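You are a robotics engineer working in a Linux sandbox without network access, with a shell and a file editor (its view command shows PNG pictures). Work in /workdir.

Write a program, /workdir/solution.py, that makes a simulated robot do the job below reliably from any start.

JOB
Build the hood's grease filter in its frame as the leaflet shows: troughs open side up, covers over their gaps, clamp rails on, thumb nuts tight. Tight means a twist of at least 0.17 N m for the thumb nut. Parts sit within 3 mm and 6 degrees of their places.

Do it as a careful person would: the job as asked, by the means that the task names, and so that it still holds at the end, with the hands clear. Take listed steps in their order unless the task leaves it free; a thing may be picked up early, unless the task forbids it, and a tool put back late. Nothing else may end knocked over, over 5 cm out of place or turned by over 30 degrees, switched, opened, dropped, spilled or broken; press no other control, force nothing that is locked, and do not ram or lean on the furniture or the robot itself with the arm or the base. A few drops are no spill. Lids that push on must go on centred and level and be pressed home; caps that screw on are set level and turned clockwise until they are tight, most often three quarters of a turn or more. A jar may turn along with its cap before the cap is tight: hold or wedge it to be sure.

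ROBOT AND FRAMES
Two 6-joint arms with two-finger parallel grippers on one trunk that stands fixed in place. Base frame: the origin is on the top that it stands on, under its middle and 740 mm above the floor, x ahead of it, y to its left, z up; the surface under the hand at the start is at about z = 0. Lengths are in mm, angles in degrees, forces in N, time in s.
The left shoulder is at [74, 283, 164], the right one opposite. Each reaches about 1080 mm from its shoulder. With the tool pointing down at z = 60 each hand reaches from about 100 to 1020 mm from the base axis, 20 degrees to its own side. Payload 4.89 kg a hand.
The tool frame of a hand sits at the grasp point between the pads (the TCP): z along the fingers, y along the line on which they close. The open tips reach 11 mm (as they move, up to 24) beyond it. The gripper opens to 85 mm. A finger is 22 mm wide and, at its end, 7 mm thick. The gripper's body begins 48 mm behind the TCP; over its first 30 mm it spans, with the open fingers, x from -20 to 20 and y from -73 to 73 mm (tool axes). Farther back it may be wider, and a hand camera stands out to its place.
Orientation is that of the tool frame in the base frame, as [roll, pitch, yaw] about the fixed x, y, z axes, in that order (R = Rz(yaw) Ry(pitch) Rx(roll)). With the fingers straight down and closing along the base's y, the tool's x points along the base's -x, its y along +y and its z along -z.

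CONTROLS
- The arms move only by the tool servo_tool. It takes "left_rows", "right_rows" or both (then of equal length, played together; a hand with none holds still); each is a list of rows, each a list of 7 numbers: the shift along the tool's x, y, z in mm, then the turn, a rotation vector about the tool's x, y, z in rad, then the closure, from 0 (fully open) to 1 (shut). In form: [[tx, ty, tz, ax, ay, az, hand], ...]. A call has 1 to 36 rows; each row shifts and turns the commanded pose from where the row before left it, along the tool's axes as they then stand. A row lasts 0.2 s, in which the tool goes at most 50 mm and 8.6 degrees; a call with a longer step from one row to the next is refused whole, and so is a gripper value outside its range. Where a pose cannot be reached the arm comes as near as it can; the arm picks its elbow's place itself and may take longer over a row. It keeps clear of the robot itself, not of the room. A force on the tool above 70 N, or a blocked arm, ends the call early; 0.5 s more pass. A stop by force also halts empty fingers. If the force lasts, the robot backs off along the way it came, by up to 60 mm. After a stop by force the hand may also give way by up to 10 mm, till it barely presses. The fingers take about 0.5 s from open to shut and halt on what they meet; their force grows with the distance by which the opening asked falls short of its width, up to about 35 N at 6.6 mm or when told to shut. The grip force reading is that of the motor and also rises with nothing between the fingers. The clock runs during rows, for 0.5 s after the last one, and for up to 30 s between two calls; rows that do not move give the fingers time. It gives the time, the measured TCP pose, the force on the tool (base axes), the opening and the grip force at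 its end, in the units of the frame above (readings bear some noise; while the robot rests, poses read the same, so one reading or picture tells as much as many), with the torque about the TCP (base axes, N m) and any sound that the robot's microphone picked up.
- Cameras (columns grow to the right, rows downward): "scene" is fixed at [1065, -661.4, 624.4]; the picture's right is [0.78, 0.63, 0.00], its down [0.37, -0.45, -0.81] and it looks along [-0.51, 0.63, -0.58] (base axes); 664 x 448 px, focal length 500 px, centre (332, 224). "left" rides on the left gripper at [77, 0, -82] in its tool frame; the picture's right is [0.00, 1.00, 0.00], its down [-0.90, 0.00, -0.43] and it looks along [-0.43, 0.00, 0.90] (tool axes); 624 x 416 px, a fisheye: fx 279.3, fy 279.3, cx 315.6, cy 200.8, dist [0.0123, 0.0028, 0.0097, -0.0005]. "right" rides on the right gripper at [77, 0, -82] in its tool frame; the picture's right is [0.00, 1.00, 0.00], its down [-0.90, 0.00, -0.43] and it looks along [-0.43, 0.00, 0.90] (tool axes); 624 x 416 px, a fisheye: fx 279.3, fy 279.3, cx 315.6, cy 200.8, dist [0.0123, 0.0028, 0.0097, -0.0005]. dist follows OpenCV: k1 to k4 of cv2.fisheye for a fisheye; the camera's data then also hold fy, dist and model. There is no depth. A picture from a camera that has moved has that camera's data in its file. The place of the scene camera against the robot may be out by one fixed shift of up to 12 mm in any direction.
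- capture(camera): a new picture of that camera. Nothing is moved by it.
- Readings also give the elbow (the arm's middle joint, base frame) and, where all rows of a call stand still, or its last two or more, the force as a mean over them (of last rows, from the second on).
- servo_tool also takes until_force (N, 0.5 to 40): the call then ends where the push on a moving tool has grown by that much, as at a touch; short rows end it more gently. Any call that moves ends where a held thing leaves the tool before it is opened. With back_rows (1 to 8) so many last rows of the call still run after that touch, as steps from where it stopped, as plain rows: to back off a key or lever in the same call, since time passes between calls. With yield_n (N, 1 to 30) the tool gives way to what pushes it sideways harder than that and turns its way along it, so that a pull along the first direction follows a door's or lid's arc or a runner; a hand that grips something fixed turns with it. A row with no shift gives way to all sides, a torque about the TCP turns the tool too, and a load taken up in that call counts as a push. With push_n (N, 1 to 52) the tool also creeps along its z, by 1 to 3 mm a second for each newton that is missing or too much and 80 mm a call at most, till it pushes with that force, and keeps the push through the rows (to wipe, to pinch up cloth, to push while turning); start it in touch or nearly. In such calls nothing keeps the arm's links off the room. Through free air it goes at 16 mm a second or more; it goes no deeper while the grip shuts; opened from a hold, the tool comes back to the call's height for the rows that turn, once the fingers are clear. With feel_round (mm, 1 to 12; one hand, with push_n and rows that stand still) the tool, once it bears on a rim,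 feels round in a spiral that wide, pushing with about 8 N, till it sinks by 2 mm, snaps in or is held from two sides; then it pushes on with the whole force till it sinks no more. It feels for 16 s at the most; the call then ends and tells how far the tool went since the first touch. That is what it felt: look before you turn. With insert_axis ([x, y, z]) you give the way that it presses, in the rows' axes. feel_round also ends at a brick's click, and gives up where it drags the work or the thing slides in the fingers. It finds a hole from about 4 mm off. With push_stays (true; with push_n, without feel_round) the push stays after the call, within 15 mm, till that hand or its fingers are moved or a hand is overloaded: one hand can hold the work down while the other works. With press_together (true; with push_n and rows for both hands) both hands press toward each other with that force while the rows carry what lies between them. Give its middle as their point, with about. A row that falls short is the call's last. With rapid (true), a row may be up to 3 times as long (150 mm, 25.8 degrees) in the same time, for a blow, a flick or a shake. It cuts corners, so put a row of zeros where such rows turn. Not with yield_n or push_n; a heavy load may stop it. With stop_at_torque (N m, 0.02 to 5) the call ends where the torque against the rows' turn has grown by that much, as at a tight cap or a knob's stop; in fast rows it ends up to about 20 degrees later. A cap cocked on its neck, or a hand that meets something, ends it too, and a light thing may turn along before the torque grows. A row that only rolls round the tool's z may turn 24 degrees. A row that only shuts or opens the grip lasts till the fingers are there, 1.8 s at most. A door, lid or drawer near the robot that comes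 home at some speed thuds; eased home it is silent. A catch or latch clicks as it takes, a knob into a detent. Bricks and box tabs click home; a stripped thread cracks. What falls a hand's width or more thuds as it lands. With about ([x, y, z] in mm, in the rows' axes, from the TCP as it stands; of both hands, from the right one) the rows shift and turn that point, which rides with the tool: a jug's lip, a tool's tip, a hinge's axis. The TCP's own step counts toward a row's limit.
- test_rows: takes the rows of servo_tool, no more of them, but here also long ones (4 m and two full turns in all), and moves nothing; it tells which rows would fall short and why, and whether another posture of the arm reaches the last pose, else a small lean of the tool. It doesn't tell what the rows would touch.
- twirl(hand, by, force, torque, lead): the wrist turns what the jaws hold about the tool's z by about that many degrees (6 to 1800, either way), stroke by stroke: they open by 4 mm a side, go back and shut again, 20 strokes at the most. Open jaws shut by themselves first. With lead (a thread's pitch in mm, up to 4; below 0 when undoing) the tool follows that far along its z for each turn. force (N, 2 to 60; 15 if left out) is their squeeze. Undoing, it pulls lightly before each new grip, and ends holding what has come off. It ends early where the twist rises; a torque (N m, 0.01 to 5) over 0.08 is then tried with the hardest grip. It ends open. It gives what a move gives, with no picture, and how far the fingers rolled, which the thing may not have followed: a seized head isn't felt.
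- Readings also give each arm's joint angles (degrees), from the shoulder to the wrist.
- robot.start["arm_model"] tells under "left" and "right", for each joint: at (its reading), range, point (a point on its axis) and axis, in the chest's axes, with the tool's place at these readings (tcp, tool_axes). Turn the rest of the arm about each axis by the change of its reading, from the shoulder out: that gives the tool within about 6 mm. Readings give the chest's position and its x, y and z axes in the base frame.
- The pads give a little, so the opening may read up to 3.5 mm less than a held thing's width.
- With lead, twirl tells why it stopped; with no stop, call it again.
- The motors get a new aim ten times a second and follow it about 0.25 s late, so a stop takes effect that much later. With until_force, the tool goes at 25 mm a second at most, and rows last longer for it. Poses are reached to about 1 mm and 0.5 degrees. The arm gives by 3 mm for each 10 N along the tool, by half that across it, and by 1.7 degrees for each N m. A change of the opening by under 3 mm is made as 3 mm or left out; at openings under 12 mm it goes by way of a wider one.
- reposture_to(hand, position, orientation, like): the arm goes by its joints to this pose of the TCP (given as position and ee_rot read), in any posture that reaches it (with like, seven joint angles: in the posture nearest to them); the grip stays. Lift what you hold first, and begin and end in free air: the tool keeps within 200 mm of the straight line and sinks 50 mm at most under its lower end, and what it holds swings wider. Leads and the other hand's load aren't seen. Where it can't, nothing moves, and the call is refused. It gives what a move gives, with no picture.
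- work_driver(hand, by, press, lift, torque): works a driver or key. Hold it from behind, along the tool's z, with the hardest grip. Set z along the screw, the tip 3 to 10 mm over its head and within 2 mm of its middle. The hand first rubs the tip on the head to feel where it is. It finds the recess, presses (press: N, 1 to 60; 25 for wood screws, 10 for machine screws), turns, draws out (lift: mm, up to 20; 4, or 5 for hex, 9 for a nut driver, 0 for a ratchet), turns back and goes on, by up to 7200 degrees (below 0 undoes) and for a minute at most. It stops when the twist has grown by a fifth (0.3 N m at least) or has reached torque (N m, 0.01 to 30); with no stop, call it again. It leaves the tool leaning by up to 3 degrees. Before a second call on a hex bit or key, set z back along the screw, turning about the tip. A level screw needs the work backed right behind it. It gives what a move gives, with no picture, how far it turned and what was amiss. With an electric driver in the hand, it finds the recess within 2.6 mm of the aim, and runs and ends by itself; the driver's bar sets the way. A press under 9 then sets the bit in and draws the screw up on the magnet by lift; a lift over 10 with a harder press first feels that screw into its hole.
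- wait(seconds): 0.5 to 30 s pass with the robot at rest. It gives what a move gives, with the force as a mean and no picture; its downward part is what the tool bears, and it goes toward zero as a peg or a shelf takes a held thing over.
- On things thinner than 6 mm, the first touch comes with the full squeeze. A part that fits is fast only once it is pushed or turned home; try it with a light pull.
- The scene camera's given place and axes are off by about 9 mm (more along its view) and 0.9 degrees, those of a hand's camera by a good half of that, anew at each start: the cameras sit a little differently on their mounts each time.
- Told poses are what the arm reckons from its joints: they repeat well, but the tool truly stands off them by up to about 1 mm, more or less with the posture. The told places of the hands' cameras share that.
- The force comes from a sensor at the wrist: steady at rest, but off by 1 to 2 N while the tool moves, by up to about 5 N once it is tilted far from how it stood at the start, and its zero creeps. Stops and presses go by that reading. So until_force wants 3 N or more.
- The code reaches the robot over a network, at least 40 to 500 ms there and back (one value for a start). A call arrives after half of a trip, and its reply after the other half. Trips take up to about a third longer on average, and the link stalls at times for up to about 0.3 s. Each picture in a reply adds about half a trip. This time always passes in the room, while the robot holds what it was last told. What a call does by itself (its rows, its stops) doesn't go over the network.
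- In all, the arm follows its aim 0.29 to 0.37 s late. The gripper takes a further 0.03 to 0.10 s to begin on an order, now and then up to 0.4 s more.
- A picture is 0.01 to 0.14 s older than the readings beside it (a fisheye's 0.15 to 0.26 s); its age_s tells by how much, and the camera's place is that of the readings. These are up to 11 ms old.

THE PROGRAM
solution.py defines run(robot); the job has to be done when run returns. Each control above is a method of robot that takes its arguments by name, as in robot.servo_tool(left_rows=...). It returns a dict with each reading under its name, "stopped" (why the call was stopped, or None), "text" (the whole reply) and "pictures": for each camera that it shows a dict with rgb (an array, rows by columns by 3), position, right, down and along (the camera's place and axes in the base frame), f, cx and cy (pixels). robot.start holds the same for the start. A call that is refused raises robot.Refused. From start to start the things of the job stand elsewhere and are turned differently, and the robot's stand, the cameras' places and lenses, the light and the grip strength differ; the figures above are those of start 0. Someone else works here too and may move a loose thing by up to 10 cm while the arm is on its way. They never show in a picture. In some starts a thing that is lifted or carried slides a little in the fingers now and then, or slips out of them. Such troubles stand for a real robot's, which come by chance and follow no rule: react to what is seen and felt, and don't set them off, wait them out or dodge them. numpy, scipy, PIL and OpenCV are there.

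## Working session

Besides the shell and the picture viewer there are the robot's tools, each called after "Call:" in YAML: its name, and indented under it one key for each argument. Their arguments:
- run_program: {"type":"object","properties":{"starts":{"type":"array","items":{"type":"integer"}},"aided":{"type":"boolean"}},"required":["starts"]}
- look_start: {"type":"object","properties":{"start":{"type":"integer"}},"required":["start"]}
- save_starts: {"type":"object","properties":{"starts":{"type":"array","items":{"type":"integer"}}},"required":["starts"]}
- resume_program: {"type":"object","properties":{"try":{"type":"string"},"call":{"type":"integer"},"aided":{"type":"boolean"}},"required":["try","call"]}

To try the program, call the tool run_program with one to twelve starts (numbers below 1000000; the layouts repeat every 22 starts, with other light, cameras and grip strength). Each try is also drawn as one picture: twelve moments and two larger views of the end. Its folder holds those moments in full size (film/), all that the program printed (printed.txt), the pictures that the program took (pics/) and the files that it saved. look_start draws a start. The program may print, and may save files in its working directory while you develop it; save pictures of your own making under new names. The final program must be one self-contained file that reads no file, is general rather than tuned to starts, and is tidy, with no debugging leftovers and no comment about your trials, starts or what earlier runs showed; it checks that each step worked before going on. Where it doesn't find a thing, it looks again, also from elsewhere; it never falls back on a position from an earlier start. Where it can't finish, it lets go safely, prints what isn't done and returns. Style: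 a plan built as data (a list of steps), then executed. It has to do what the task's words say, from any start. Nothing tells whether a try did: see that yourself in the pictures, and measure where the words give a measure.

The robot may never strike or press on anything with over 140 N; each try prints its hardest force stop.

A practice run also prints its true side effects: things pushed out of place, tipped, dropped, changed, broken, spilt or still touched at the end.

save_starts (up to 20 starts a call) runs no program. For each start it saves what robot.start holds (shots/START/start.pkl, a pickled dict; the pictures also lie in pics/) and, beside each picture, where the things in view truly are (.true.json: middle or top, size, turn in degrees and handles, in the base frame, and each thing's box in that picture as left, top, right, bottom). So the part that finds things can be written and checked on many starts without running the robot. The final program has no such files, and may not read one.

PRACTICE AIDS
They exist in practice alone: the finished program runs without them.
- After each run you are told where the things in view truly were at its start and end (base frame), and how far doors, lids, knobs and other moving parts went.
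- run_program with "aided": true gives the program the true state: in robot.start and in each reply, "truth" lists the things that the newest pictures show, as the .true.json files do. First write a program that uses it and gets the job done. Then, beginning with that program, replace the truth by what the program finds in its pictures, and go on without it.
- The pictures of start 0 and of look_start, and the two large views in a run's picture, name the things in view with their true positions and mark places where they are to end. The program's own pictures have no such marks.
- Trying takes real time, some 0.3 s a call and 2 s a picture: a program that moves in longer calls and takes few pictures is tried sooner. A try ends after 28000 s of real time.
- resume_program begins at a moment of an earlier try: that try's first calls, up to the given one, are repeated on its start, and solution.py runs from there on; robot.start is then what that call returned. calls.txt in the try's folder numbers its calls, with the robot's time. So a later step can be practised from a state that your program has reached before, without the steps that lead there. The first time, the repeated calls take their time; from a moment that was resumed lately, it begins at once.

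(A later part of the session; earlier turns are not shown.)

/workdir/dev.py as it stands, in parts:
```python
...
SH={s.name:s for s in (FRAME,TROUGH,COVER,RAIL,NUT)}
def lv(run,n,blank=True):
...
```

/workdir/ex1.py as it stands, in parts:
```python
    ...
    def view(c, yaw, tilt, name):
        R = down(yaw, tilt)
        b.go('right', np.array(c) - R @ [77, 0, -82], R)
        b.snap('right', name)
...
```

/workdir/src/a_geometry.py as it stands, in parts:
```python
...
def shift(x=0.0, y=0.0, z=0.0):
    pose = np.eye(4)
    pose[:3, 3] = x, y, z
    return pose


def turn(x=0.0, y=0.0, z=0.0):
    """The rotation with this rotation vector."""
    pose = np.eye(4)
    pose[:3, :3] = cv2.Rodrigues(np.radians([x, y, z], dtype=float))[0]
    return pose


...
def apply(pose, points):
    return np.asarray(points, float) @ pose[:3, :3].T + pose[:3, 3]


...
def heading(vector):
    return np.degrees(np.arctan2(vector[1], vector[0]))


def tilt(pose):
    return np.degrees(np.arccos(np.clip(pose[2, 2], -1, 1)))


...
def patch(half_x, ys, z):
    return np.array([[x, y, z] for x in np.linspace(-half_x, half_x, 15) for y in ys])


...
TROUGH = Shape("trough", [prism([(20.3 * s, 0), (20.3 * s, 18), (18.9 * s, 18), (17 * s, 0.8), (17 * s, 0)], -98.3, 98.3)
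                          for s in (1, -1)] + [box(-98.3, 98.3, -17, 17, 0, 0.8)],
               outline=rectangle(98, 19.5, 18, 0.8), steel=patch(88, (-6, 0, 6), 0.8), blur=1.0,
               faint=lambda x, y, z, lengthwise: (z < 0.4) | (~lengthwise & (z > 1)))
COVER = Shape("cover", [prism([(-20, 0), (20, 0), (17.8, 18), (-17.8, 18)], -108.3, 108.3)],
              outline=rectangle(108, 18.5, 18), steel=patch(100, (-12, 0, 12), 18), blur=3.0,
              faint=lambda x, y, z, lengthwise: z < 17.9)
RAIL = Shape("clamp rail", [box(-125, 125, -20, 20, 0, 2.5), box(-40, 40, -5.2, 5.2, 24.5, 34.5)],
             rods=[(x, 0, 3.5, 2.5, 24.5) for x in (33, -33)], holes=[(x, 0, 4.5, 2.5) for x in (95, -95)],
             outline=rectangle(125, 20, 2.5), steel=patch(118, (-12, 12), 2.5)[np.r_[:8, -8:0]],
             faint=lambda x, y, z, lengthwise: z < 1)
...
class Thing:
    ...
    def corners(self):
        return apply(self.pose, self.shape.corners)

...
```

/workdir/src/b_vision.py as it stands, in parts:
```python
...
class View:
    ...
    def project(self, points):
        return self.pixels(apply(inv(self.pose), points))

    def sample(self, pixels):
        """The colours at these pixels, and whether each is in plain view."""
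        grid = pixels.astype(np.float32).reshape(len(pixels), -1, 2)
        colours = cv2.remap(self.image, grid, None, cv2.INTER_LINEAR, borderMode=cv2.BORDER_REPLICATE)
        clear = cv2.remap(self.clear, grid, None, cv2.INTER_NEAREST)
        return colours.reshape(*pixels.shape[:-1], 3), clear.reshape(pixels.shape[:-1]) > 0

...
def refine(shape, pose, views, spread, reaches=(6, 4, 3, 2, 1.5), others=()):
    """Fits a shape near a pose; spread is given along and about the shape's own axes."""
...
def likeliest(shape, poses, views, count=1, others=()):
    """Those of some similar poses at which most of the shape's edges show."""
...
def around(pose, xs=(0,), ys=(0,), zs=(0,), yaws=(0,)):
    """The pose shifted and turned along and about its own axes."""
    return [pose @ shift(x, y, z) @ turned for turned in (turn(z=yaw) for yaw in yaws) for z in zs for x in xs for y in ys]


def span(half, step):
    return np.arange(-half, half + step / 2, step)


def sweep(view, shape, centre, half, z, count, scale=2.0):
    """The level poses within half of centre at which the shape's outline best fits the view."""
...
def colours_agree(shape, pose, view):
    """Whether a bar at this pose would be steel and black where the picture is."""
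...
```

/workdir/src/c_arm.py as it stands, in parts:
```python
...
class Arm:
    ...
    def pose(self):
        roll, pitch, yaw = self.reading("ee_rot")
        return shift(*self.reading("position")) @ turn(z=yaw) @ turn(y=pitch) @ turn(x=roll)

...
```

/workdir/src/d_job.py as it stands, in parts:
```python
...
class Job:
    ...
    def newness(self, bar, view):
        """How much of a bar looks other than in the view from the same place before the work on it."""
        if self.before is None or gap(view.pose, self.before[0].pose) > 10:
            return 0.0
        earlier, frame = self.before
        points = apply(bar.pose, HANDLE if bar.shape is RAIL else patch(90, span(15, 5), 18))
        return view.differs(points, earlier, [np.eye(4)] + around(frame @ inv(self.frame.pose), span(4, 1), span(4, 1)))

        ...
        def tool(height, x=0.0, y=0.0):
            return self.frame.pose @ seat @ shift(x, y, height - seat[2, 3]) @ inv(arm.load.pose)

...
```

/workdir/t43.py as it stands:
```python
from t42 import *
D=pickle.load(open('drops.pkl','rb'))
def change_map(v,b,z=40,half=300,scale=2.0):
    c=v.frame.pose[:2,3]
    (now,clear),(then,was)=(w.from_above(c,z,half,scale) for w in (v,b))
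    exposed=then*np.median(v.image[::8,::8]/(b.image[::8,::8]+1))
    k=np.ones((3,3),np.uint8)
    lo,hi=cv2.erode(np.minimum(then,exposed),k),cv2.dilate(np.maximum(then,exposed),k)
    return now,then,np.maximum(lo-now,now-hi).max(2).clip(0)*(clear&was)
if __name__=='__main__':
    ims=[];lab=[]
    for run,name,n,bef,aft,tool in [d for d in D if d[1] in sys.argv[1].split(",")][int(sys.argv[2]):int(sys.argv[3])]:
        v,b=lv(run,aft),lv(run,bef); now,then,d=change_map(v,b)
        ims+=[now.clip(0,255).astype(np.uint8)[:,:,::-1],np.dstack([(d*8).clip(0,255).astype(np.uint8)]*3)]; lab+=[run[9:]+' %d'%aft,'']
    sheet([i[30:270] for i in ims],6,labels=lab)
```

View /workdir/view/a.png

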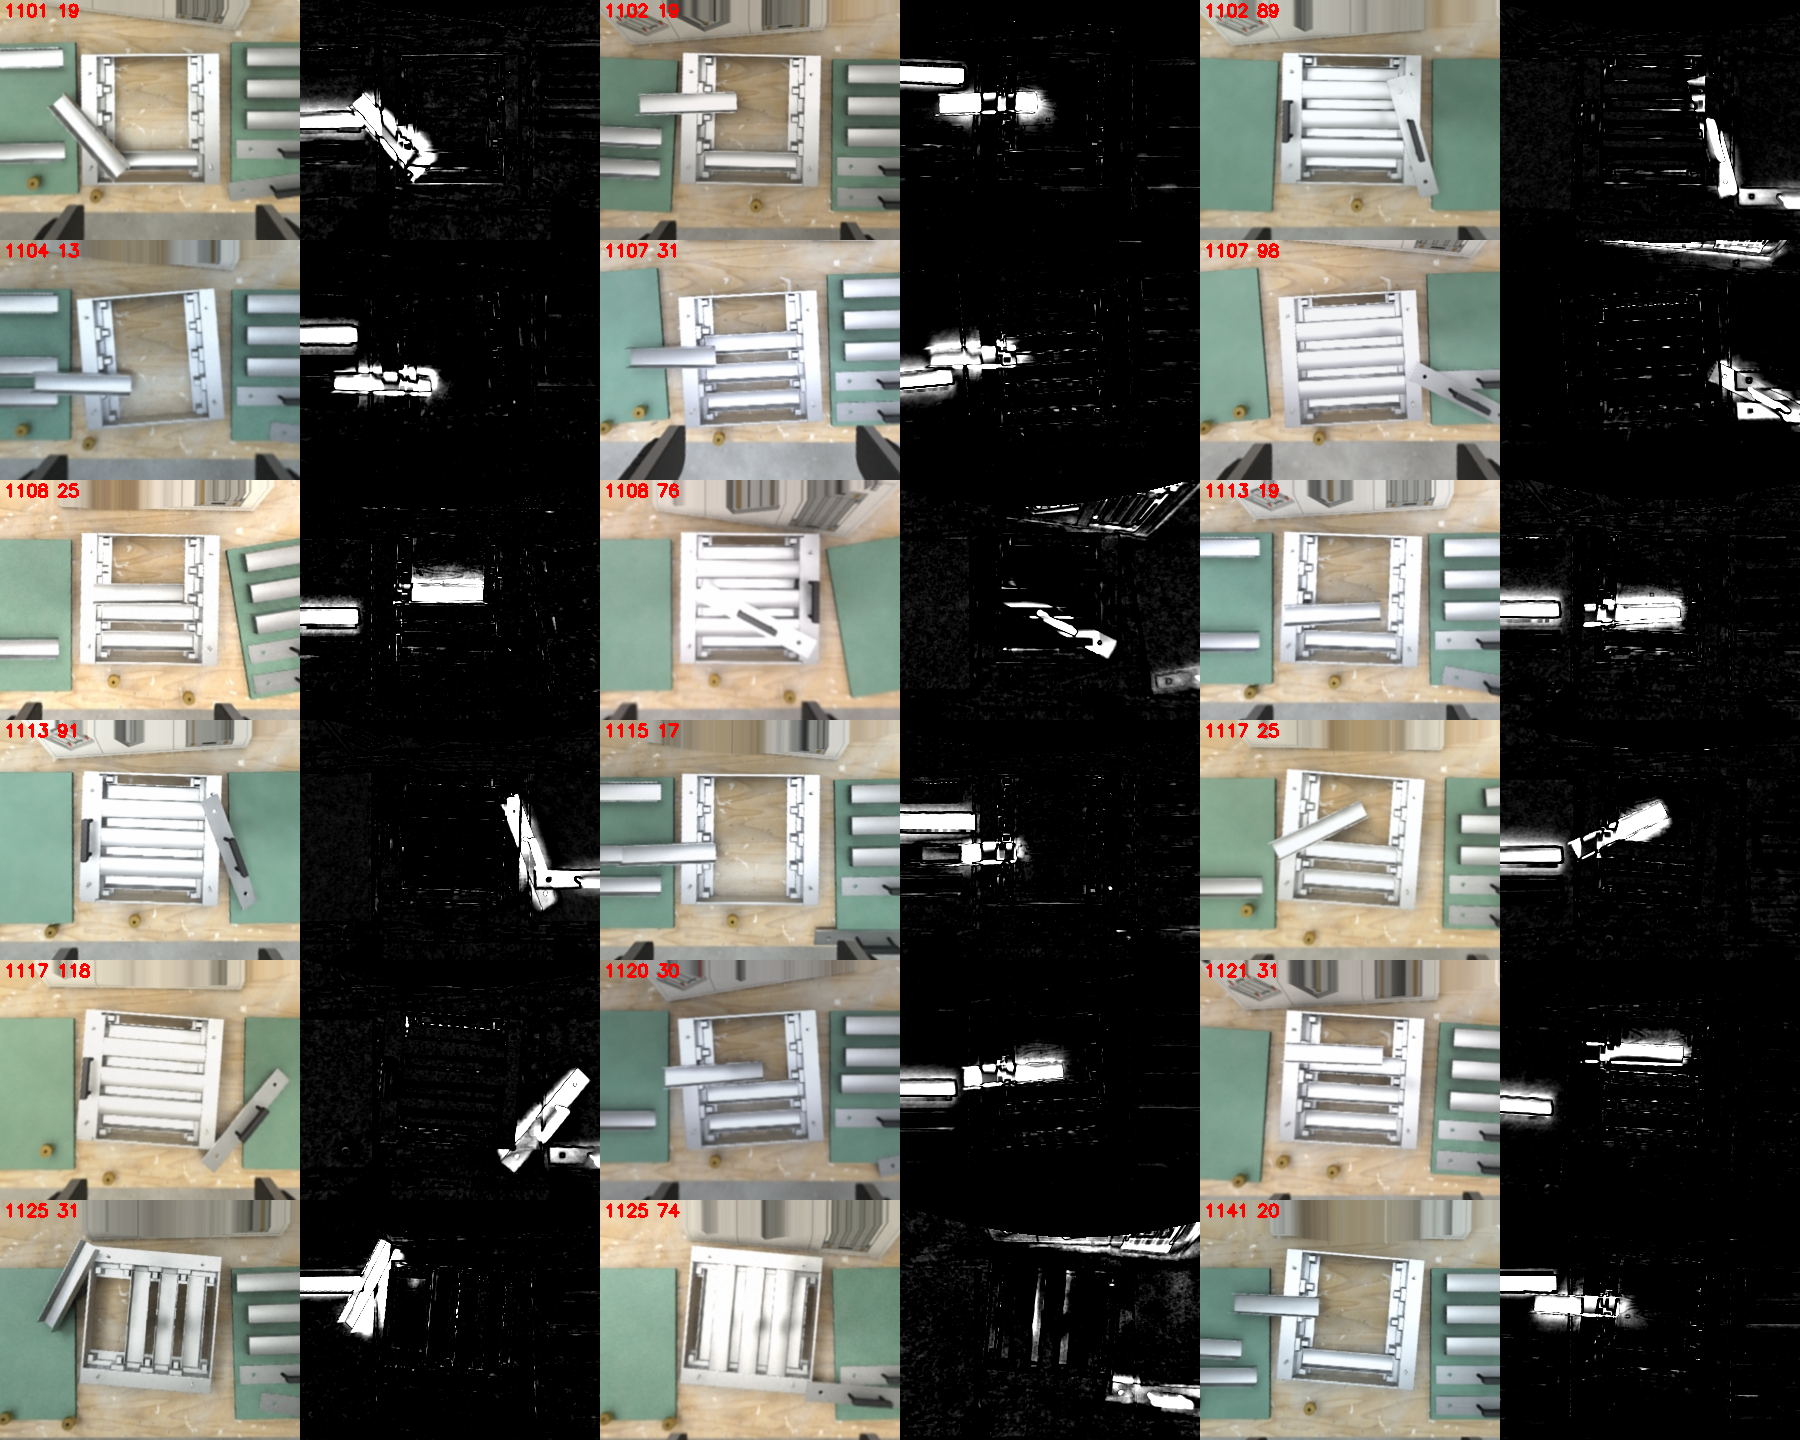

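```bash
cd /workdir && cat > t44.py <<'E'
from t43 import *
from t7 import r
def case(run,name,n,bef,aft,tool):
    v,b=lv(run,aft),lv(run,bef)
    T=[t for t in v.truth if name in t['name'] and 'board' not in t['name'] and all(norm(np.array(t['centre'])-apply(v.frame.pose@q,SH[a].middle))>7 for a,q in v.d['built'])]
    old=[np.array(t['centre']) for t in b.truth if name in t['name']]
    T=[t for t in T if all(norm(o-t['centre'])>5 for o in old)] or T
    t=min(T,key=lambda t:norm(np.array(t['centre'][:2])-tool[:2,3]))
    j=Job(r); j.frame=v.frame; j.before=(b,b.frame.pose); j.built=[Thing(SH[a],q) for a,q in v.d['built']]
    return v,b,t,j,{'trough':TROUGH,'cover':COVER,'clamp':RAIL}[name]
def err(pose,shape,t):
    m=apply(pose,shape.middle); e=(turn(z=-t['yaw'])[:3,:3]@(m-t['centre'])); return np.r_[e,(heading(pose[:3,0])-t['yaw']+90)%180-90]
if __name__=='__main__':
  for d in D:
    if d[1]=='thumb': continue
    v,b,t,j,shape=case(*d); centre=np.r_[np.clip(v.pose[0,3]+60,420,520),v.pose[1,3]]
    s=''
    for z in (8,30):
        P=sweep(v,shape,centre,240,z,60)
        k=[i for i,p in enumerate(P) if (abs(err(p,shape,t))<(20,12,99,6)).all()]
        s+=' z%d:'%z
        if k: p=P[k[0]]; f=refine(shape,p,[v],[10,5,6,3,4,3]); s+='#%d col%d fit %.2f/%.2f new %.2f'%(k[0],colours_agree(shape,p,v),f.lengthwise,f.crosswise,j.newness(Thing(shape,f.pose),v))
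    print(d[0][9:],d[1][:5],d[4],t['centre'],'tilt',t['tilt'],s)
E
python3 t44.py
```

```text
1101 troug 19 [532.0, -112.0, 41.0] tilt 0  z8: z30:
1101 cover 46 [482.0, 96.0, 37.0] tilt 12  z8: z30:
1102 troug 19 [435.0, -117.0, 41.0] tilt 0  z8: z30:#0 col1 fit 0.80/0.94 new 0.72
1102 cover 50 [461.0, 256.0, 31.0] tilt 9  z8: z30:#14 col1 fit 0.99/1.00 new 0.78
1102 cover 67 [491.0, 219.0, 19.0] tilt 1  z8:#0 col1 fit 1.00/1.00 new 0.79 z30:#10 col1 fit 0.94/0.64 new 0.80
1102 clamp 89 [505.0, 135.0, 50.0] tilt 0  z8: z30:#19 col1 fit 0.70/0.80 new 1.00
1104 troug 13 [533.0, -131.0, 41.0] tilt 1  z8: z30:#2 col1 fit 0.77/0.78 new 0.67
1104 cover 52 [472.0, 108.0, 40.0] tilt 13  z8: z30:#16 col1 fit 0.81/0.86 new 0.71
1104 cover 63 [480.0, 102.0, 58.0] tilt 8  z8: z30:#26 col1 fit 0.88/0.86 new 0.57
1107 troug 31 [517.0, -153.0, 37.0] tilt 12  z8:#24 col1 fit 0.84/0.73 new 0.69 z30:#58 col1 fit 0.72/0.43 new 0.67
1107 cover 51 [504.0, 169.0, 40.0] tilt 3  z8: z30:#20 col1 fit 0.90/0.92 new 0.49
1107 cover 87 [509.0, 217.0, 19.0] tilt 1  z8:#3 col1 fit 1.00/0.97 new 0.76 z30:#15 col1 fit 1.00/0.97 new 0.74
1107 clamp 98 [603.0, 247.0, 39.0] tilt 7  z8:#51 col1 fit 0.80/0.90 new 0.80 z30:#50 col1 fit 0.68/0.38 new 0.87
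1108 troug 25 [454.0, 79.0, 26.0] tilt 10  z8: z30:
1108 cover 49 [456.0, 73.0, 30.0] tilt 8  z8:#22 col1 fit 0.87/0.36 new 0.63 z30:#15 col1 fit 0.79/0.75 new 0.65
1108 clamp 76 [504.0, 105.0, 58.0] tilt 4  z8: z30:
1113 troug 19 [508.0, -31.0, 27.0] tilt 11  z8: z30:#19 col1 fit 0.74/0.89 new 0.78
1113 cover 48 [519.0, 101.0, 40.0] tilt 6  z8: z30:#4 col1 fit 0.78/0.75 new 0.63
1113 cover 69 [494.0, 226.0, 33.0] tilt 13  z8: z30:#25 col1 fit 0.99/0.97 new 0.86
1113 clamp 91 [512.0, 170.0, 43.0] tilt 15  z8:#13 col1 fit 0.66/0.55 new 1.00 z30:
1115 troug 17 [498.0, -122.0, 40.0] tilt 3  z8: z30:
1115 cover 71 [440.0, 219.0, 40.0] tilt 3  z8: z30:#49 col1 fit 0.84/0.92 new 0.51
1117 troug 25 [448.0, -63.0, 30.0] tilt 13  z8: z30:#5 col1 fit 0.78/0.97 new 0.78
1117 cover 49 [503.0, 153.0, 40.0] tilt 3  z8: z30:
1117 cover 93 [487.0, 211.0, 18.0] tilt 4  z8:#0 col1 fit 0.94/1.00 new 0.90 z30:#0 col1 fit 0.91/0.89 new 0.91
1117 clamp 118 [554.0, 199.0, 40.0] tilt 9  z8:#20 col1 fit 0.95/0.78 new 1.00 z30:#3 col1 fit 0.95/0.83 new 1.00
1120 troug 30 [471.0, -60.0, 32.0] tilt 14  z8: z30:#2 col1 fit 0.69/0.89 new 0.79
1120 cover 50 [532.0, 89.0, 37.0] tilt 8  z8: z30:#53 col1 fit 0.78/0.69 new 0.70
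1121 troug 31 [402.0, -67.0, 37.0] tilt 4  z8: z30:#2 col1 fit 0.87/0.94 new 0.62
1121 cover 43 [434.0, 210.0, 35.0] tilt 0  z8: z30:#2 col1 fit 0.90/0.97 new 0.53
1121 cover 55 [467.0, 49.0, 41.0] tilt 0  z8: z30:#25 col1 fit 0.89/0.78 new 0.70
1125 troug 31 [382.0, -172.0, 32.0] tilt 14  z8:#3 col1 fit 0.80/0.58 new 0.89 z30:#31 col0 fit 0.51/0.66 new 0.87
1125 cover 50 [504.0, 147.0, 36.0] tilt 16  z8: z30:#4 col1 fit 0.98/0.78 new 0.70
1125 cover 62 [511.0, 5.0, 41.0] tilt 0  z8: z30:#1 col1 fit 0.45/0.67 new 0.52
1125 clamp 74 [609.0, 232.0, 38.0] tilt 6  z8:#53 col1 fit 0.76/0.55 new 1.00 z30:
1141 troug 20 [419.0, -150.0, 37.0] tilt 12  z8:#28 col1 fit 0.81/0.92 new 0.71 z30:#32 col1 fit 0.84/0.50 new 0.70
1141 cover 56 [471.0, 99.0, 41.0] tilt 0  z8: z30:#16 col1 fit 0.91/0.81 new 0.54
1141 cover 71 [410.0, 101.0, 41.0] tilt 0  z8: z30:
```

```bash
cd /workdir && cat > t45.py <<'E'
from t44 import *
def steel(colours):
    red, green, blue = np.moveaxis(np.log(colours + 8), -1, 0)
    return (red - green > -0.13) & (red - blue < 0.27)

def grid(centre, z, half, scale):
    steps = np.arange(-half, half, scale, dtype=np.float32)
    x, y = np.meshgrid(steps + centre[0], steps + centre[1], indexing="ij")
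    return np.dstack([x, y, np.full_like(x, z)])

def changed(view, points, earlier, moved):
    now, clear = view.sample(view.project(points))
    gain, cell = np.median(view.image[::8, ::8] / (earlier.image[::8, ::8] + 1)), np.ones((3, 3))
    for move in (np.eye(4), moved):
        then, was_clear = earlier.sample(earlier.project(apply(move, points)))
        low, high = cv2.erode(then * min(gain, 1), cell), cv2.dilate(then * max(gain, 1), cell)
        clear &= was_clear & (np.maximum(low - now, now - high).max(2) > THR)
    return clear
THR=12
def find_new_bar(shape, view, earlier, moved, centre, others=(), half=300, scale=2.0, z=38,dbg=None):
    points = grid(centre, z, half, scale)
    colours, clear = view.sample(view.project(points))
    merit = np.where(steel(colours), changed(view, points, earlier, moved), -1.0 * clear).astype(np.float32)
    cells, best = grid((0, 0), 0, 132, scale), (0, None)
    for yaw in range(0, 180, 3):
        kernel = (abs(apply(turn(z=-yaw), cells))[..., :2] < shape.corners.max(0)[:2]).all(2)
        score = cv2.filter2D(merit, -1, kernel / kernel.sum(), borderType=cv2.BORDER_CONSTANT)
        peak = np.unravel_index(score.argmax(), score.shape)
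        best = max(best, (score[peak], shift(*points[peak]) @ turn(z=yaw)), key=lambda pair: pair[0])
    share, rough = best
    if dbg is not None: dbg.append(best)
    if share < 0.1: return None
    sight = rough[:3, 3] - view.pose[:3, 3]
    top = shift(z=-shape.outline[0][2])
    fits = []
    for height in (z-18, z, z+18):
        level = shift(*sight * (height - z) / sight[2]) @ rough
        for pitch in span(12, 12):
            poses = [pose @ turn(y=pitch) @ top for pose in around(level, span(36, 4), span(8, 2), yaws=span(4.5, 1.5))]
            fits += [refine(shape, pose, [view], [6, 4, 6, 3, 4, 2]) for pose in likeliest(shape, poses, [view], 2)]
    def m(fit):
        p=apply(fit.pose, patch(shape.corners[:,0].max()-4, span(15,5), shape.outline[0][2]))
        eye=view.pose[:3,3]; p=eye+(p-eye)*((z-eye[2])/(p[:,2:]-eye[2]))
        ij=((p[:,:2]-points[0,0,:2])/scale).round().astype(int).clip(0,len(merit)-1)
        return (fit.lengthwise+fit.crosswise)/2+W*merit[ij[:,0],ij[:,1]].mean()+0.5*colours_agree(shape,fit.pose,view)
    fit=max(fits,key=m)
    return fit
W=1.0
if __name__=='__main__':
  for d in D:
    if d[1]=='thumb': continue
    v,b,t,j,shape=case(*d); dbg=[]; t0=time.time()
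    f=find_new_bar(shape,v,b,b.frame.pose@inv(v.frame.pose),v.frame.pose[:2,3],dbg=dbg)
    e0=err(dbg[0][1]@shift(*-shape.middle),shape,t)
    print(d[0][9:],d[1][:5],d[4],'tilt %2d'%t['tilt'],'share %.2f'%dbg[0][0],e0[[0,1,3]].round(),f and ('%.2f/%.2f'%(f.lengthwise,f.crosswise),err(f.pose,shape,t).round().tolist(),round(tilt(f.pose))),'%.1fs'%(time.time()-t0))
E
python3 t45.py
```

```text
1101 troug 19 tilt  0 share 0.81 [ 2. -9. 10.] ('0.38/0.63', [4.0, 1.0, -10.0, 5.0], 1) 0.7s
1101 cover 46 tilt 12 share 0.67 [ 7. -1. -4.] ('0.88/0.67', [4.0, 0.0, 11.0, -3.0], 6) 0.6s
1102 troug 19 tilt  0 share 0.75 [ 3. -1.  1.] ('0.82/0.92', [2.0, 1.0, 7.0, -0.0], 2) 0.8s
1102 cover 50 tilt  9 share 0.66 [-4. -0.  0.] ('1.00/1.00', [-5.0, -3.0, 13.0, 2.0], 2) 0.6s
1102 cover 67 tilt  1 share 0.77 [-6. -4.  1.] ('1.00/1.00', [2.0, 4.0, -8.0, -2.0], 5) 0.6s
1102 clamp 89 tilt  0 share 0.57 [-2.  1. -1.] ('0.71/0.83', [1.0, 1.0, -2.0, -0.0], 1) 0.7s
1104 troug 13 tilt  1 share 0.79 [14.  2.  4.] ('0.74/0.81', [-4.0, -2.0, -8.0, -1.0], 6) 0.7s
1104 cover 52 tilt 13 share 0.74 [11.  0. -4.] ('0.87/0.86', [-0.0, 0.0, 1.0, 0.0], 12) 0.7s
1104 cover 63 tilt  8 share 0.59 [-9.  3. -3.] ('0.88/0.97', [-2.0, 0.0, -3.0, -1.0], 2) 0.7s
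1107 troug 31 tilt 12 share 0.71 [23. -0. -1.] ('0.82/0.95', [-3.0, -2.0, -6.0, -0.0], 11) 0.8s
1107 cover 51 tilt  3 share 0.56 [-0. -3.  1.] ('0.94/0.89', [-3.0, 4.0, 12.0, -1.0], 7) 0.7s
1107 cover 87 tilt  1 share 0.78 [-2. -4.  1.] ('1.00/0.97', [2.0, 1.0, -5.0, -0.0], 3) 0.7s
1107 clamp 98 tilt  7 share 0.59 [-48.   0.   2.] ('0.81/0.89', [4.0, -1.0, -5.0, 1.0], 6) 0.8s
1108 troug 25 tilt 10 share 0.72 [2. 2. 1.] ('0.77/0.68', [2.0, 3.0, 7.0, -0.0], 12) 0.9s
1108 cover 49 tilt  8 share 0.65 [-1.  3.  2.] ('0.88/0.81', [-3.0, 3.0, 17.0, -1.0], 10) 0.6s
1108 clamp 76 tilt  4 share 0.50 [-10.   2.   1.] ('0.55/0.64', [-0.0, -0.0, -1.0, 1.0], 4) 0.8s
1113 troug 19 tilt 11 share 0.84 [3. 6. 6.] ('0.77/0.94', [-3.0, 2.0, 9.0, -0.0], 11) 0.7s
1113 cover 48 tilt  6 share 0.61 [-5.  2. -3.] ('0.81/0.75', [0.0, -2.0, 2.0, -0.0], 5) 0.7s
1113 cover 69 tilt 13 share 0.83 [-2. -0.  2.] ('1.00/1.00', [2.0, 2.0, -11.0, -1.0], 15) 0.7s
1113 clamp 91 tilt 15 share 0.72 [-21.  -6.  -1.] ('0.80/0.72', [-4.0, -1.0, 7.0, 1.0], 13) 0.8s
1115 troug 17 tilt  3 share 0.49 [20. -2.  0.] ('0.87/0.84', [2.0, 2.0, 5.0, 0.0], 5) 0.8s
1115 cover 71 tilt  3 share 0.68 [-4. -2.  0.] ('0.94/0.92', [-1.0, 0.0, 6.0, -0.0], 4) 0.7s
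1117 troug 25 tilt 13 share 0.75 [-2. -0. -2.] ('0.80/1.00', [1.0, 1.0, 1.0, -0.0], 12) 0.9s
1117 cover 49 tilt  3 share 0.63 [ 3. -0.  1.] ('0.85/0.75', [1.0, -0.0, -8.0, 1.0], 1) 0.7s
1117 cover 93 tilt  4 share 0.89 [-3. -6.  1.] ('0.97/1.00', [-0.0, 2.0, -8.0, -2.0], 8) 0.7s
1117 clamp 118 tilt  9 share 0.85 [-3. 11.  3.] ('0.95/0.83', [1.0, 2.0, -1.0, -1.0], 8) 0.8s
1120 troug 30 tilt 14 share 0.82 [-4.  3.  4.] ('0.76/0.94', [0.0, 0.0, 1.0, -0.0], 13) 0.8s
1120 cover 50 tilt  8 share 0.70 [-4.  0. -1.] ('0.81/0.86', [3.0, -4.0, 10.0, 2.0], 14) 0.6s
1121 troug 31 tilt  4 share 0.68 [14.  1.  0.] ('0.88/0.97', [2.0, 1.0, 0.0, 0.0], 10) 0.8s
1121 cover 43 tilt  0 share 0.60 [-0.  1. -2.] ('0.92/0.97', [-2.0, -3.0, 14.0, 2.0], 6) 0.6s
1121 cover 55 tilt  0 share 0.71 [-4.  2.  1.] ('0.89/0.78', [-5.0, -1.0, 7.0, -2.0], 11) 0.6s
1125 troug 31 tilt 14 share 0.82 [13. -1.  4.] ('0.79/0.57', [-1.0, -13.0, 16.0, -3.0], 12) 0.7s
1125 cover 50 tilt 16 share 0.72 [5. 3. 4.] ('0.99/0.86', [-1.0, 0.0, -0.0, -0.0], 10) 0.6s
1125 cover 62 tilt  0 share 0.57 [-4. -1.  3.] ('0.90/0.69', [-2.0, -3.0, 11.0, -2.0], 8) 0.7s
1125 clamp 74 tilt  6 share 0.57 [ 135. -300.    1.] ('0.33/0.27', [97.0, -292.0, 13.0, 3.0], 15) 0.9s
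1141 troug 20 tilt 12 share 0.64 [24. -2. -4.] ('0.88/0.94', [-8.0, 1.0, -18.0, -0.0], 9) 0.8s
1141 cover 56 tilt  0 share 0.50 [-5. -2. -1.] ('0.92/0.81', [-2.0, -4.0, 9.0, -2.0], 9) 0.7s
1141 cover 71 tilt  0 share 0.52 [-5. -1.  0.] ('0.94/0.78', [-1.0, -1.0, 1.0, -0.0], 1) 0.7s
```

```bash
cd /workdir && wc -l src/* && cat src/a_geometry.py && cat t45.py
```

```text
  267 src/a_geometry.py
  406 src/b_vision.py
  239 src/c_arm.py
  665 src/d_job.py
   84 src/dev_tail.txt
 1661 total
"""Builds the hood's grease filter: four troughs, three covers, two clamp rails, four thumb nuts.

Things are found by fitting edge models to the hand cameras' pictures.
Poses are 4 x 4 matrices in the base frame; lengths are in mm and angles in degrees.
"""
import copy
from dataclasses import dataclass
from functools import cached_property

import cv2
import numpy as np
from numpy.linalg import inv, norm
from scipy.optimize import least_squares
from scipy.spatial import ConvexHull
from scipy.spatial.transform import Rotation


# ---------------------------------------------------------------- poses

def shift(x=0.0, y=0.0, z=0.0):
    pose = np.eye(4)
    pose[:3, 3] = x, y, z
    return pose


def turn(x=0.0, y=0.0, z=0.0):
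    """The rotation with this rotation vector."""
    pose = np.eye(4)
    pose[:3, :3] = cv2.Rodrigues(np.radians([x, y, z], dtype=float))[0]
    return pose


def nudge(six):
    return shift(*six[:3]) @ turn(*six[3:6])


def apply(pose, points):
    return np.asarray(points, float) @ pose[:3, :3].T + pose[:3, 3]


def rotation_vector(pose):
    return Rotation.from_matrix(pose[:3, :3]).as_rotvec(degrees=True)


def heading(vector):
    return np.degrees(np.arctan2(vector[1], vector[0]))


def tilt(pose):
    return np.degrees(np.arccos(np.clip(pose[2, 2], -1, 1)))


def levelled(pose):
    return shift(*pose[:3, 3]) @ turn(z=heading(pose[:3, 0]))


def gap(a, b):
    return norm(a[:3, 3] - b[:3, 3])


def wrapped(angle):
    return (angle + 180) % 360 - 180


DOWN = turn(y=180)


def tool_at(position, yaw=0.0, swing=(0.0, 0.0, 0.0)):
    """A tool pose that points down but for its swing; at yaw 0 the camera is on the robot's side."""
    return shift(*position) @ turn(*swing) @ turn(z=yaw) @ DOWN


def yaw_and_swing(tool):
    axis = np.cross([0, 0, -1], tool[:3, 2])
    swing = axis * (180 - tilt(tool)) / (norm(axis) + 1e-9)
    return heading((turn(*-swing) @ tool @ DOWN)[:3, 0]), swing


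# ---------------------------------------------------------------- models of the things

def prism(profile, x0, x1):
    return np.array([[x, y, z] for x in (x0, x1) for y, z in profile], float)


def box(x0, x1, y0, y1, z0, z1):
    return prism([(y0, z0), (y1, z0), (y1, z1), (y0, z1)], x0, x1)


def ring(x, y, radius, z, count):
    """Points on a level circle, and its tangents there."""
    angle = np.arange(count) * 2 * np.pi / count
    out = np.c_[np.cos(angle), np.sin(angle), np.zeros(count)]
    return out * radius + [x, y, z], np.cross([0, 0, 1], out)


def halfway(corners):
    """The corners of a solid and the points halfway between any two of them."""
    return (corners[:, None] + corners[None]).reshape(-1, 3) / 2


def line(a, b, spacing):
    """Points along a straight edge, and its tangents there."""
    a, b = np.asarray(a, float), np.asarray(b, float)
    count = max(1, round(norm(b - a) / spacing))
    return a + np.outer((np.arange(count) + 0.5) / count, b - a), np.tile((b - a) / norm(b - a), (count, 1))


def rectangle(half_x, half_y, z, end_z=None):
    end_z = z if end_z is None else end_z
    return ([((-half_x, s * half_y), (half_x, s * half_y), z) for s in (1, -1)]
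            + [((s * half_x, -half_y), (s * half_x, half_y), end_z) for s in (1, -1)])


class Shape:
    """A union of prisms and upright rods (x, y, radius, bottom, top), with holes (x, y, radius, height).

    outline holds the sides by which it is searched from above, and steel some points of bare steel;
    faint picks the edges that hardly show, and blur is the doubt in per cent about how wide it looks.
    """

    def __init__(self, name, prisms=(), rods=(), holes=(), outline=(), steel=(), faint=None, blur=0.01, spacing=4.0):
        self.name, self.rods, self.outline = name, rods, outline
        self.steel, self.blur = steel, blur
        solids = list(prisms) + [np.vstack([ring(x, y, r, z, 12)[0] for z in ends]) for x, y, r, *ends in rods]
        self.corners = np.vstack(solids)
        self.middle = (self.corners.min(0) + self.corners.max(0)) / 2
        self.solids = [np.unique(ConvexHull(solid).equations.round(5), axis=0) for solid in solids]
        edges = []
        for corners in prisms:
            n = len(corners) // 2
            for i in range(n):
                j = (i + 1) % n
                edges += [line(corners[i], corners[j], spacing / 2), line(corners[n + i], corners[n + j], spacing / 2),
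                          line(corners[i], corners[n + i], spacing)]
        edges = [self._creases(*edge) for edge in edges]
        edges += [ring(x, y, r, z, max(12, round(3 * r))) for x, y, r, *ends in rods for z in ends]
        edges += [ring(x, y, r, z, 16) for x, y, r, z in holes]
        self.points, self.tangents = (np.vstack(part) for part in zip(*edges))
        if faint:
            keep = ~faint(*self.points.T, self.tangents[:, 0] != 0)
            self.points, self.tangents = self.points[keep], self.tangents[keep]

    def _creases(self, points, tangents):
        """Drops the points of an edge that lie inside the union or on one of its flat faces."""
        a = np.cross(tangents[0], [0, 0, 1] if abs(tangents[0, 2]) < 0.9 else [1, 0, 0])
        a /= norm(a)
        b = np.cross(tangents[0], a)
        inside = sum(self.distance(points + 0.4 * (a * np.cos(t) + b * np.sin(t))) < 0
                     for t in np.radians(np.arange(22.5, 360, 45)))
        keep = (inside != 4) & (inside != 8)
        return points[keep], tangents[keep]

    def holding(self, shape, pose):
        """This shape with another lying in it, which hides some of its edges; a rail shows its own instead."""
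        loaded = copy.copy(self)
        loaded.solids = self.solids + [faces @ inv(pose) for faces in shape.solids]
        if shape is RAIL:
            loaded.points = np.vstack([self.points, apply(pose, shape.points)])
            loaded.tangents = np.vstack([self.tangents, shape.tangents @ pose[:3, :3].T])
        return loaded

    def distance(self, points):
        """About how far the points are outside (below 0: inside)."""
        return np.min([(points @ faces[:, :3].T + faces[:, 3]).max(1) for faces in self.solids], axis=0)

    def hides(self, points, eye):
        hidden = np.zeros(len(points), bool)
        for faces in self.solids:
            start = points @ faces[:, :3].T + faces[:, 3] + 0.15
            rate = (faces[:, :3] @ eye + faces[:, 3] + 0.15) - start
            with np.errstate(divide="ignore", invalid="ignore"):
                cross = -start / rate
            hidden |= np.where(rate < 0, cross, 0).max(1).clip(0) < np.where(rate >= 0, cross, 1).min(1).clip(None, 1)
        return hidden

    def edges(self, eye):
        """Points and tangents of the edges, with the flanks of the rods as the eye sees them."""
        edges = [(self.points, self.tangents)]
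        for x, y, radius, bottom, top in self.rods:
            away = np.hypot(eye[0] - x, eye[1] - y)
            if away > 2 * radius:
                for side in (1, -1):
                    angle = np.arctan2(eye[1] - y, eye[0] - x) + side * np.arccos(radius / away)
                    at = x + radius * np.cos(angle), y + radius * np.sin(angle)
                    edges.append(line((*at, bottom), (*at, top), 2.0))
        return (np.vstack(part) for part in zip(*edges))


def frame_prisms():
    def wedge(y, half, top_half, bottom, knee, top):
        return [(y - half, bottom), (y + half, bottom), (y + half, knee),
                (y + top_half, top), (y - top_half, top), (y - half, knee)]

    half = [box(109.3, 140.7, -133.6, 133.6, 0, 32), box(-109.3, 109.3, 129.4, 133.6, 0, 32),
            box(80.4, 99.5, -129.4, 129.4, 0, 3), box(99.5, 109.3, -129.4, 129.4, 0, 10)]
    half += [prism(wedge(y, 9, 5, 3, 12, 19.7), 86.2, 99.5) for y in (-120, -60, 0, 60, 120)]
    half += [prism(wedge(y, 16, 12.7, 10, 25, 29), 99.5, 109.3) for y in (-60, 0, 60)]
    return half + [corners * [-1, -1, 1] for corners in half]


def patch(half_x, ys, z):
    return np.array([[x, y, z] for x in np.linspace(-half_x, half_x, 15) for y in ys])


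BOARD = 8.0  # the height of the boards that the parts lie on
STUDS = [(x, y) for x in (121, -121) for y in (95, -95)]
FRAME = Shape("frame", frame_prisms(), rods=[(x, y, 3, 32, 48) for x, y in STUDS], spacing=6.0,
              outline=rectangle(140.7, 133, 32) + rectangle(109.3, 133, 32)[2:])
TROUGH = Shape("trough", [prism([(20.3 * s, 0), (20.3 * s, 18), (18.9 * s, 18), (17 * s, 0.8), (17 * s, 0)], -98.3, 98.3)
                          for s in (1, -1)] + [box(-98.3, 98.3, -17, 17, 0, 0.8)],
               outline=rectangle(98, 19.5, 18, 0.8), steel=patch(88, (-6, 0, 6), 0.8), blur=1.0,
               faint=lambda x, y, z, lengthwise: (z < 0.4) | (~lengthwise & (z > 1)))
COVER = Shape("cover", [prism([(-20, 0), (20, 0), (17.8, 18), (-17.8, 18)], -108.3, 108.3)],
              outline=rectangle(108, 18.5, 18), steel=patch(100, (-12, 0, 12), 18), blur=3.0,
              faint=lambda x, y, z, lengthwise: z < 17.9)
RAIL = Shape("clamp rail", [box(-125, 125, -20, 20, 0, 2.5), box(-40, 40, -5.2, 5.2, 24.5, 34.5)],
             rods=[(x, 0, 3.5, 2.5, 24.5) for x in (33, -33)], holes=[(x, 0, 4.5, 2.5) for x in (95, -95)],
             outline=rectangle(125, 20, 2.5), steel=patch(118, (-12, 12), 2.5)[np.r_[:8, -8:0]],
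             faint=lambda x, y, z, lengthwise: z < 1)
HANDLE = patch(32, (0,), 32)  # points on the black handle of a rail
NUT = Shape("thumb nut", rods=[(0, 0, 7, 0, 6), (0, 0, 12.5, 6, 15)], holes=[(0, 0, 3.8, 0), (0, 0, 3.1, 15)])
WHEEL = 10.5  # the middle of a nut's wheel above the end of its boss
STUD = Shape("stud", rods=[(0, 0, 3, 39, 47)], holes=[(0, 0, 2.1, 48)], faint=lambda x, y, z, lengthwise: z < 47.5)
LEAFLET = Shape("leaflet", [prism([(0, 0), (153, 265), (154, 264.5), (1, -0.5)], -210, 210)], spacing=12.0)


@dataclass(eq=False)
class Thing:
    shape: Shape
    pose: np.ndarray
    sure: float = 1.0

    @property
    def middle(self):
        return apply(self.pose, self.shape.middle)

    @property
    def corners(self):
        return apply(self.pose, self.shape.corners)

    def distance(self, points):
        return self.shape.distance(apply(inv(self.pose), points))

    def hides(self, other, view):
        return self.shape.hides(apply(inv(self.pose), [other.middle]), (inv(self.pose) @ view.pose)[:3, 3])[0]


def overlap(a, b):
    """Whether the middle of either thing lies over the other, seen from above."""
    return any((abs(apply(inv(levelled(one.pose)), other.middle))[:2] < one.shape.corners.max(0)[:2] - 2).all()
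               for one, other in ((a, b), (b, a)))


def fingertip(width):
    """How far the fingers reach beyond the TCP at this opening."""
    return np.interp(width, [13, 26, 43, 60, 85], [24, 23.7, 22, 18.9, 10.9])


def hand_boxes(width):
    """Boxes round the fingers and the gripper's body, in the tool frame."""
    tip, inner = fingertip(width), width / 2
    finger = [box(-11, 11, inner, inner + 7.5, tip - 42, tip), box(-8, 8, inner + 1, inner + 14, tip - 45, tip - 6),
              box(-14, 14, inner + 2, inner + 24, -70, tip - 44), box(-14, 14, inner + 10, 73, -70, tip - 62)]
    return finger + [corners * [1, -1, 1] for corners in finger] + [box(-20, 20, -73, 73, -80, -62)]


CAMERA = box(40, 95, -22, 22, -120, -66)
from t44 import *
def steel(colours):
    red, green, blue = np.moveaxis(np.log(colours + 8), -1, 0)
    return (red - green > -0.13) & (red - blue < 0.27)

def grid(centre, z, half, scale):
    steps = np.arange(-half, half, scale, dtype=np.float32)
    x, y = np.meshgrid(steps + centre[0], steps + centre[1], indexing="ij")
    return np.dstack([x, y, np.full_like(x, z)])

def changed(view, points, earlier, moved):
    now, clear = view.sample(view.project(points))
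    gain, cell = np.median(view.image[::8, ::8] / (earlier.image[::8, ::8] + 1)), np.ones((3, 3))
    for move in (np.eye(4), moved):
        then, was_clear = earlier.sample(earlier.project(apply(move, points)))
        low, high = cv2.erode(then * min(gain, 1), cell), cv2.dilate(then * max(gain, 1), cell)
        clear &= was_clear & (np.maximum(low - now, now - high).max(2) > THR)
    return clear
THR=12
def find_new_bar(shape, view, earlier, moved, centre, others=(), half=300, scale=2.0, z=38,dbg=None):
    points = grid(centre, z, half, scale)
    colours, clear = view.sample(view.project(points))
    merit = np.where(steel(colours), changed(view, points, earlier, moved), -1.0 * clear).astype(np.float32)
    cells, best = grid((0, 0), 0, 132, scale), (0, None)
    for yaw in range(0, 180, 3):
        kernel = (abs(apply(turn(z=-yaw), cells))[..., :2] < shape.corners.max(0)[:2]).all(2)
        score = cv2.filter2D(merit, -1, kernel / kernel.sum(), borderType=cv2.BORDER_CONSTANT)
        peak = np.unravel_index(score.argmax(), score.shape)
        best = max(best, (score[peak], shift(*points[peak]) @ turn(z=yaw)), key=lambda pair: pair[0])
    share, rough = best
    if dbg is not None: dbg.append(best)
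    if share < 0.1: return None
    sight = rough[:3, 3] - view.pose[:3, 3]
    top = shift(z=-shape.outline[0][2])
    fits = []
    for height in (z-18, z, z+18):
        level = shift(*sight * (height - z) / sight[2]) @ rough
        for pitch in span(12, 12):
            poses = [pose @ turn(y=pitch) @ top for pose in around(level, span(36, 4), span(8, 2), yaws=span(4.5, 1.5))]
            fits += [refine(shape, pose, [view], [6, 4, 6, 3, 4, 2]) for pose in likeliest(shape, poses, [view], 2)]
    def m(fit):
        p=apply(fit.pose, patch(shape.corners[:,0].max()-4, span(15,5), shape.outline[0][2]))
        eye=view.pose[:3,3]; p=eye+(p-eye)*((z-eye[2])/(p[:,2:]-eye[2]))
        ij=((p[:,:2]-points[0,0,:2])/scale).round().astype(int).clip(0,len(merit)-1)
        return (fit.lengthwise+fit.crosswise)/2+W*merit[ij[:,0],ij[:,1]].mean()+0.5*colours_agree(shape,fit.pose,view)
    fit=max(fits,key=m)
    return fit
W=1.0
if __name__=='__main__':
  for d in D:
    if d[1]=='thumb': continue
    v,b,t,j,shape=case(*d); dbg=[]; t0=time.time()
    f=find_new_bar(shape,v,b,b.frame.pose@inv(v.frame.pose),v.frame.pose[:2,3],dbg=dbg)
    e0=err(dbg[0][1]@shift(*-shape.middle),shape,t)
    print(d[0][9:],d[1][:5],d[4],'tilt %2d'%t['tilt'],'share %.2f'%dbg[0][0],e0[[0,1,3]].round(),f and ('%.2f/%.2f'%(f.lengthwise,f.crosswise),err(f.pose,shape,t).round().tolist(),round(tilt(f.pose))),'%.1fs'%(time.time()-t0))
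```

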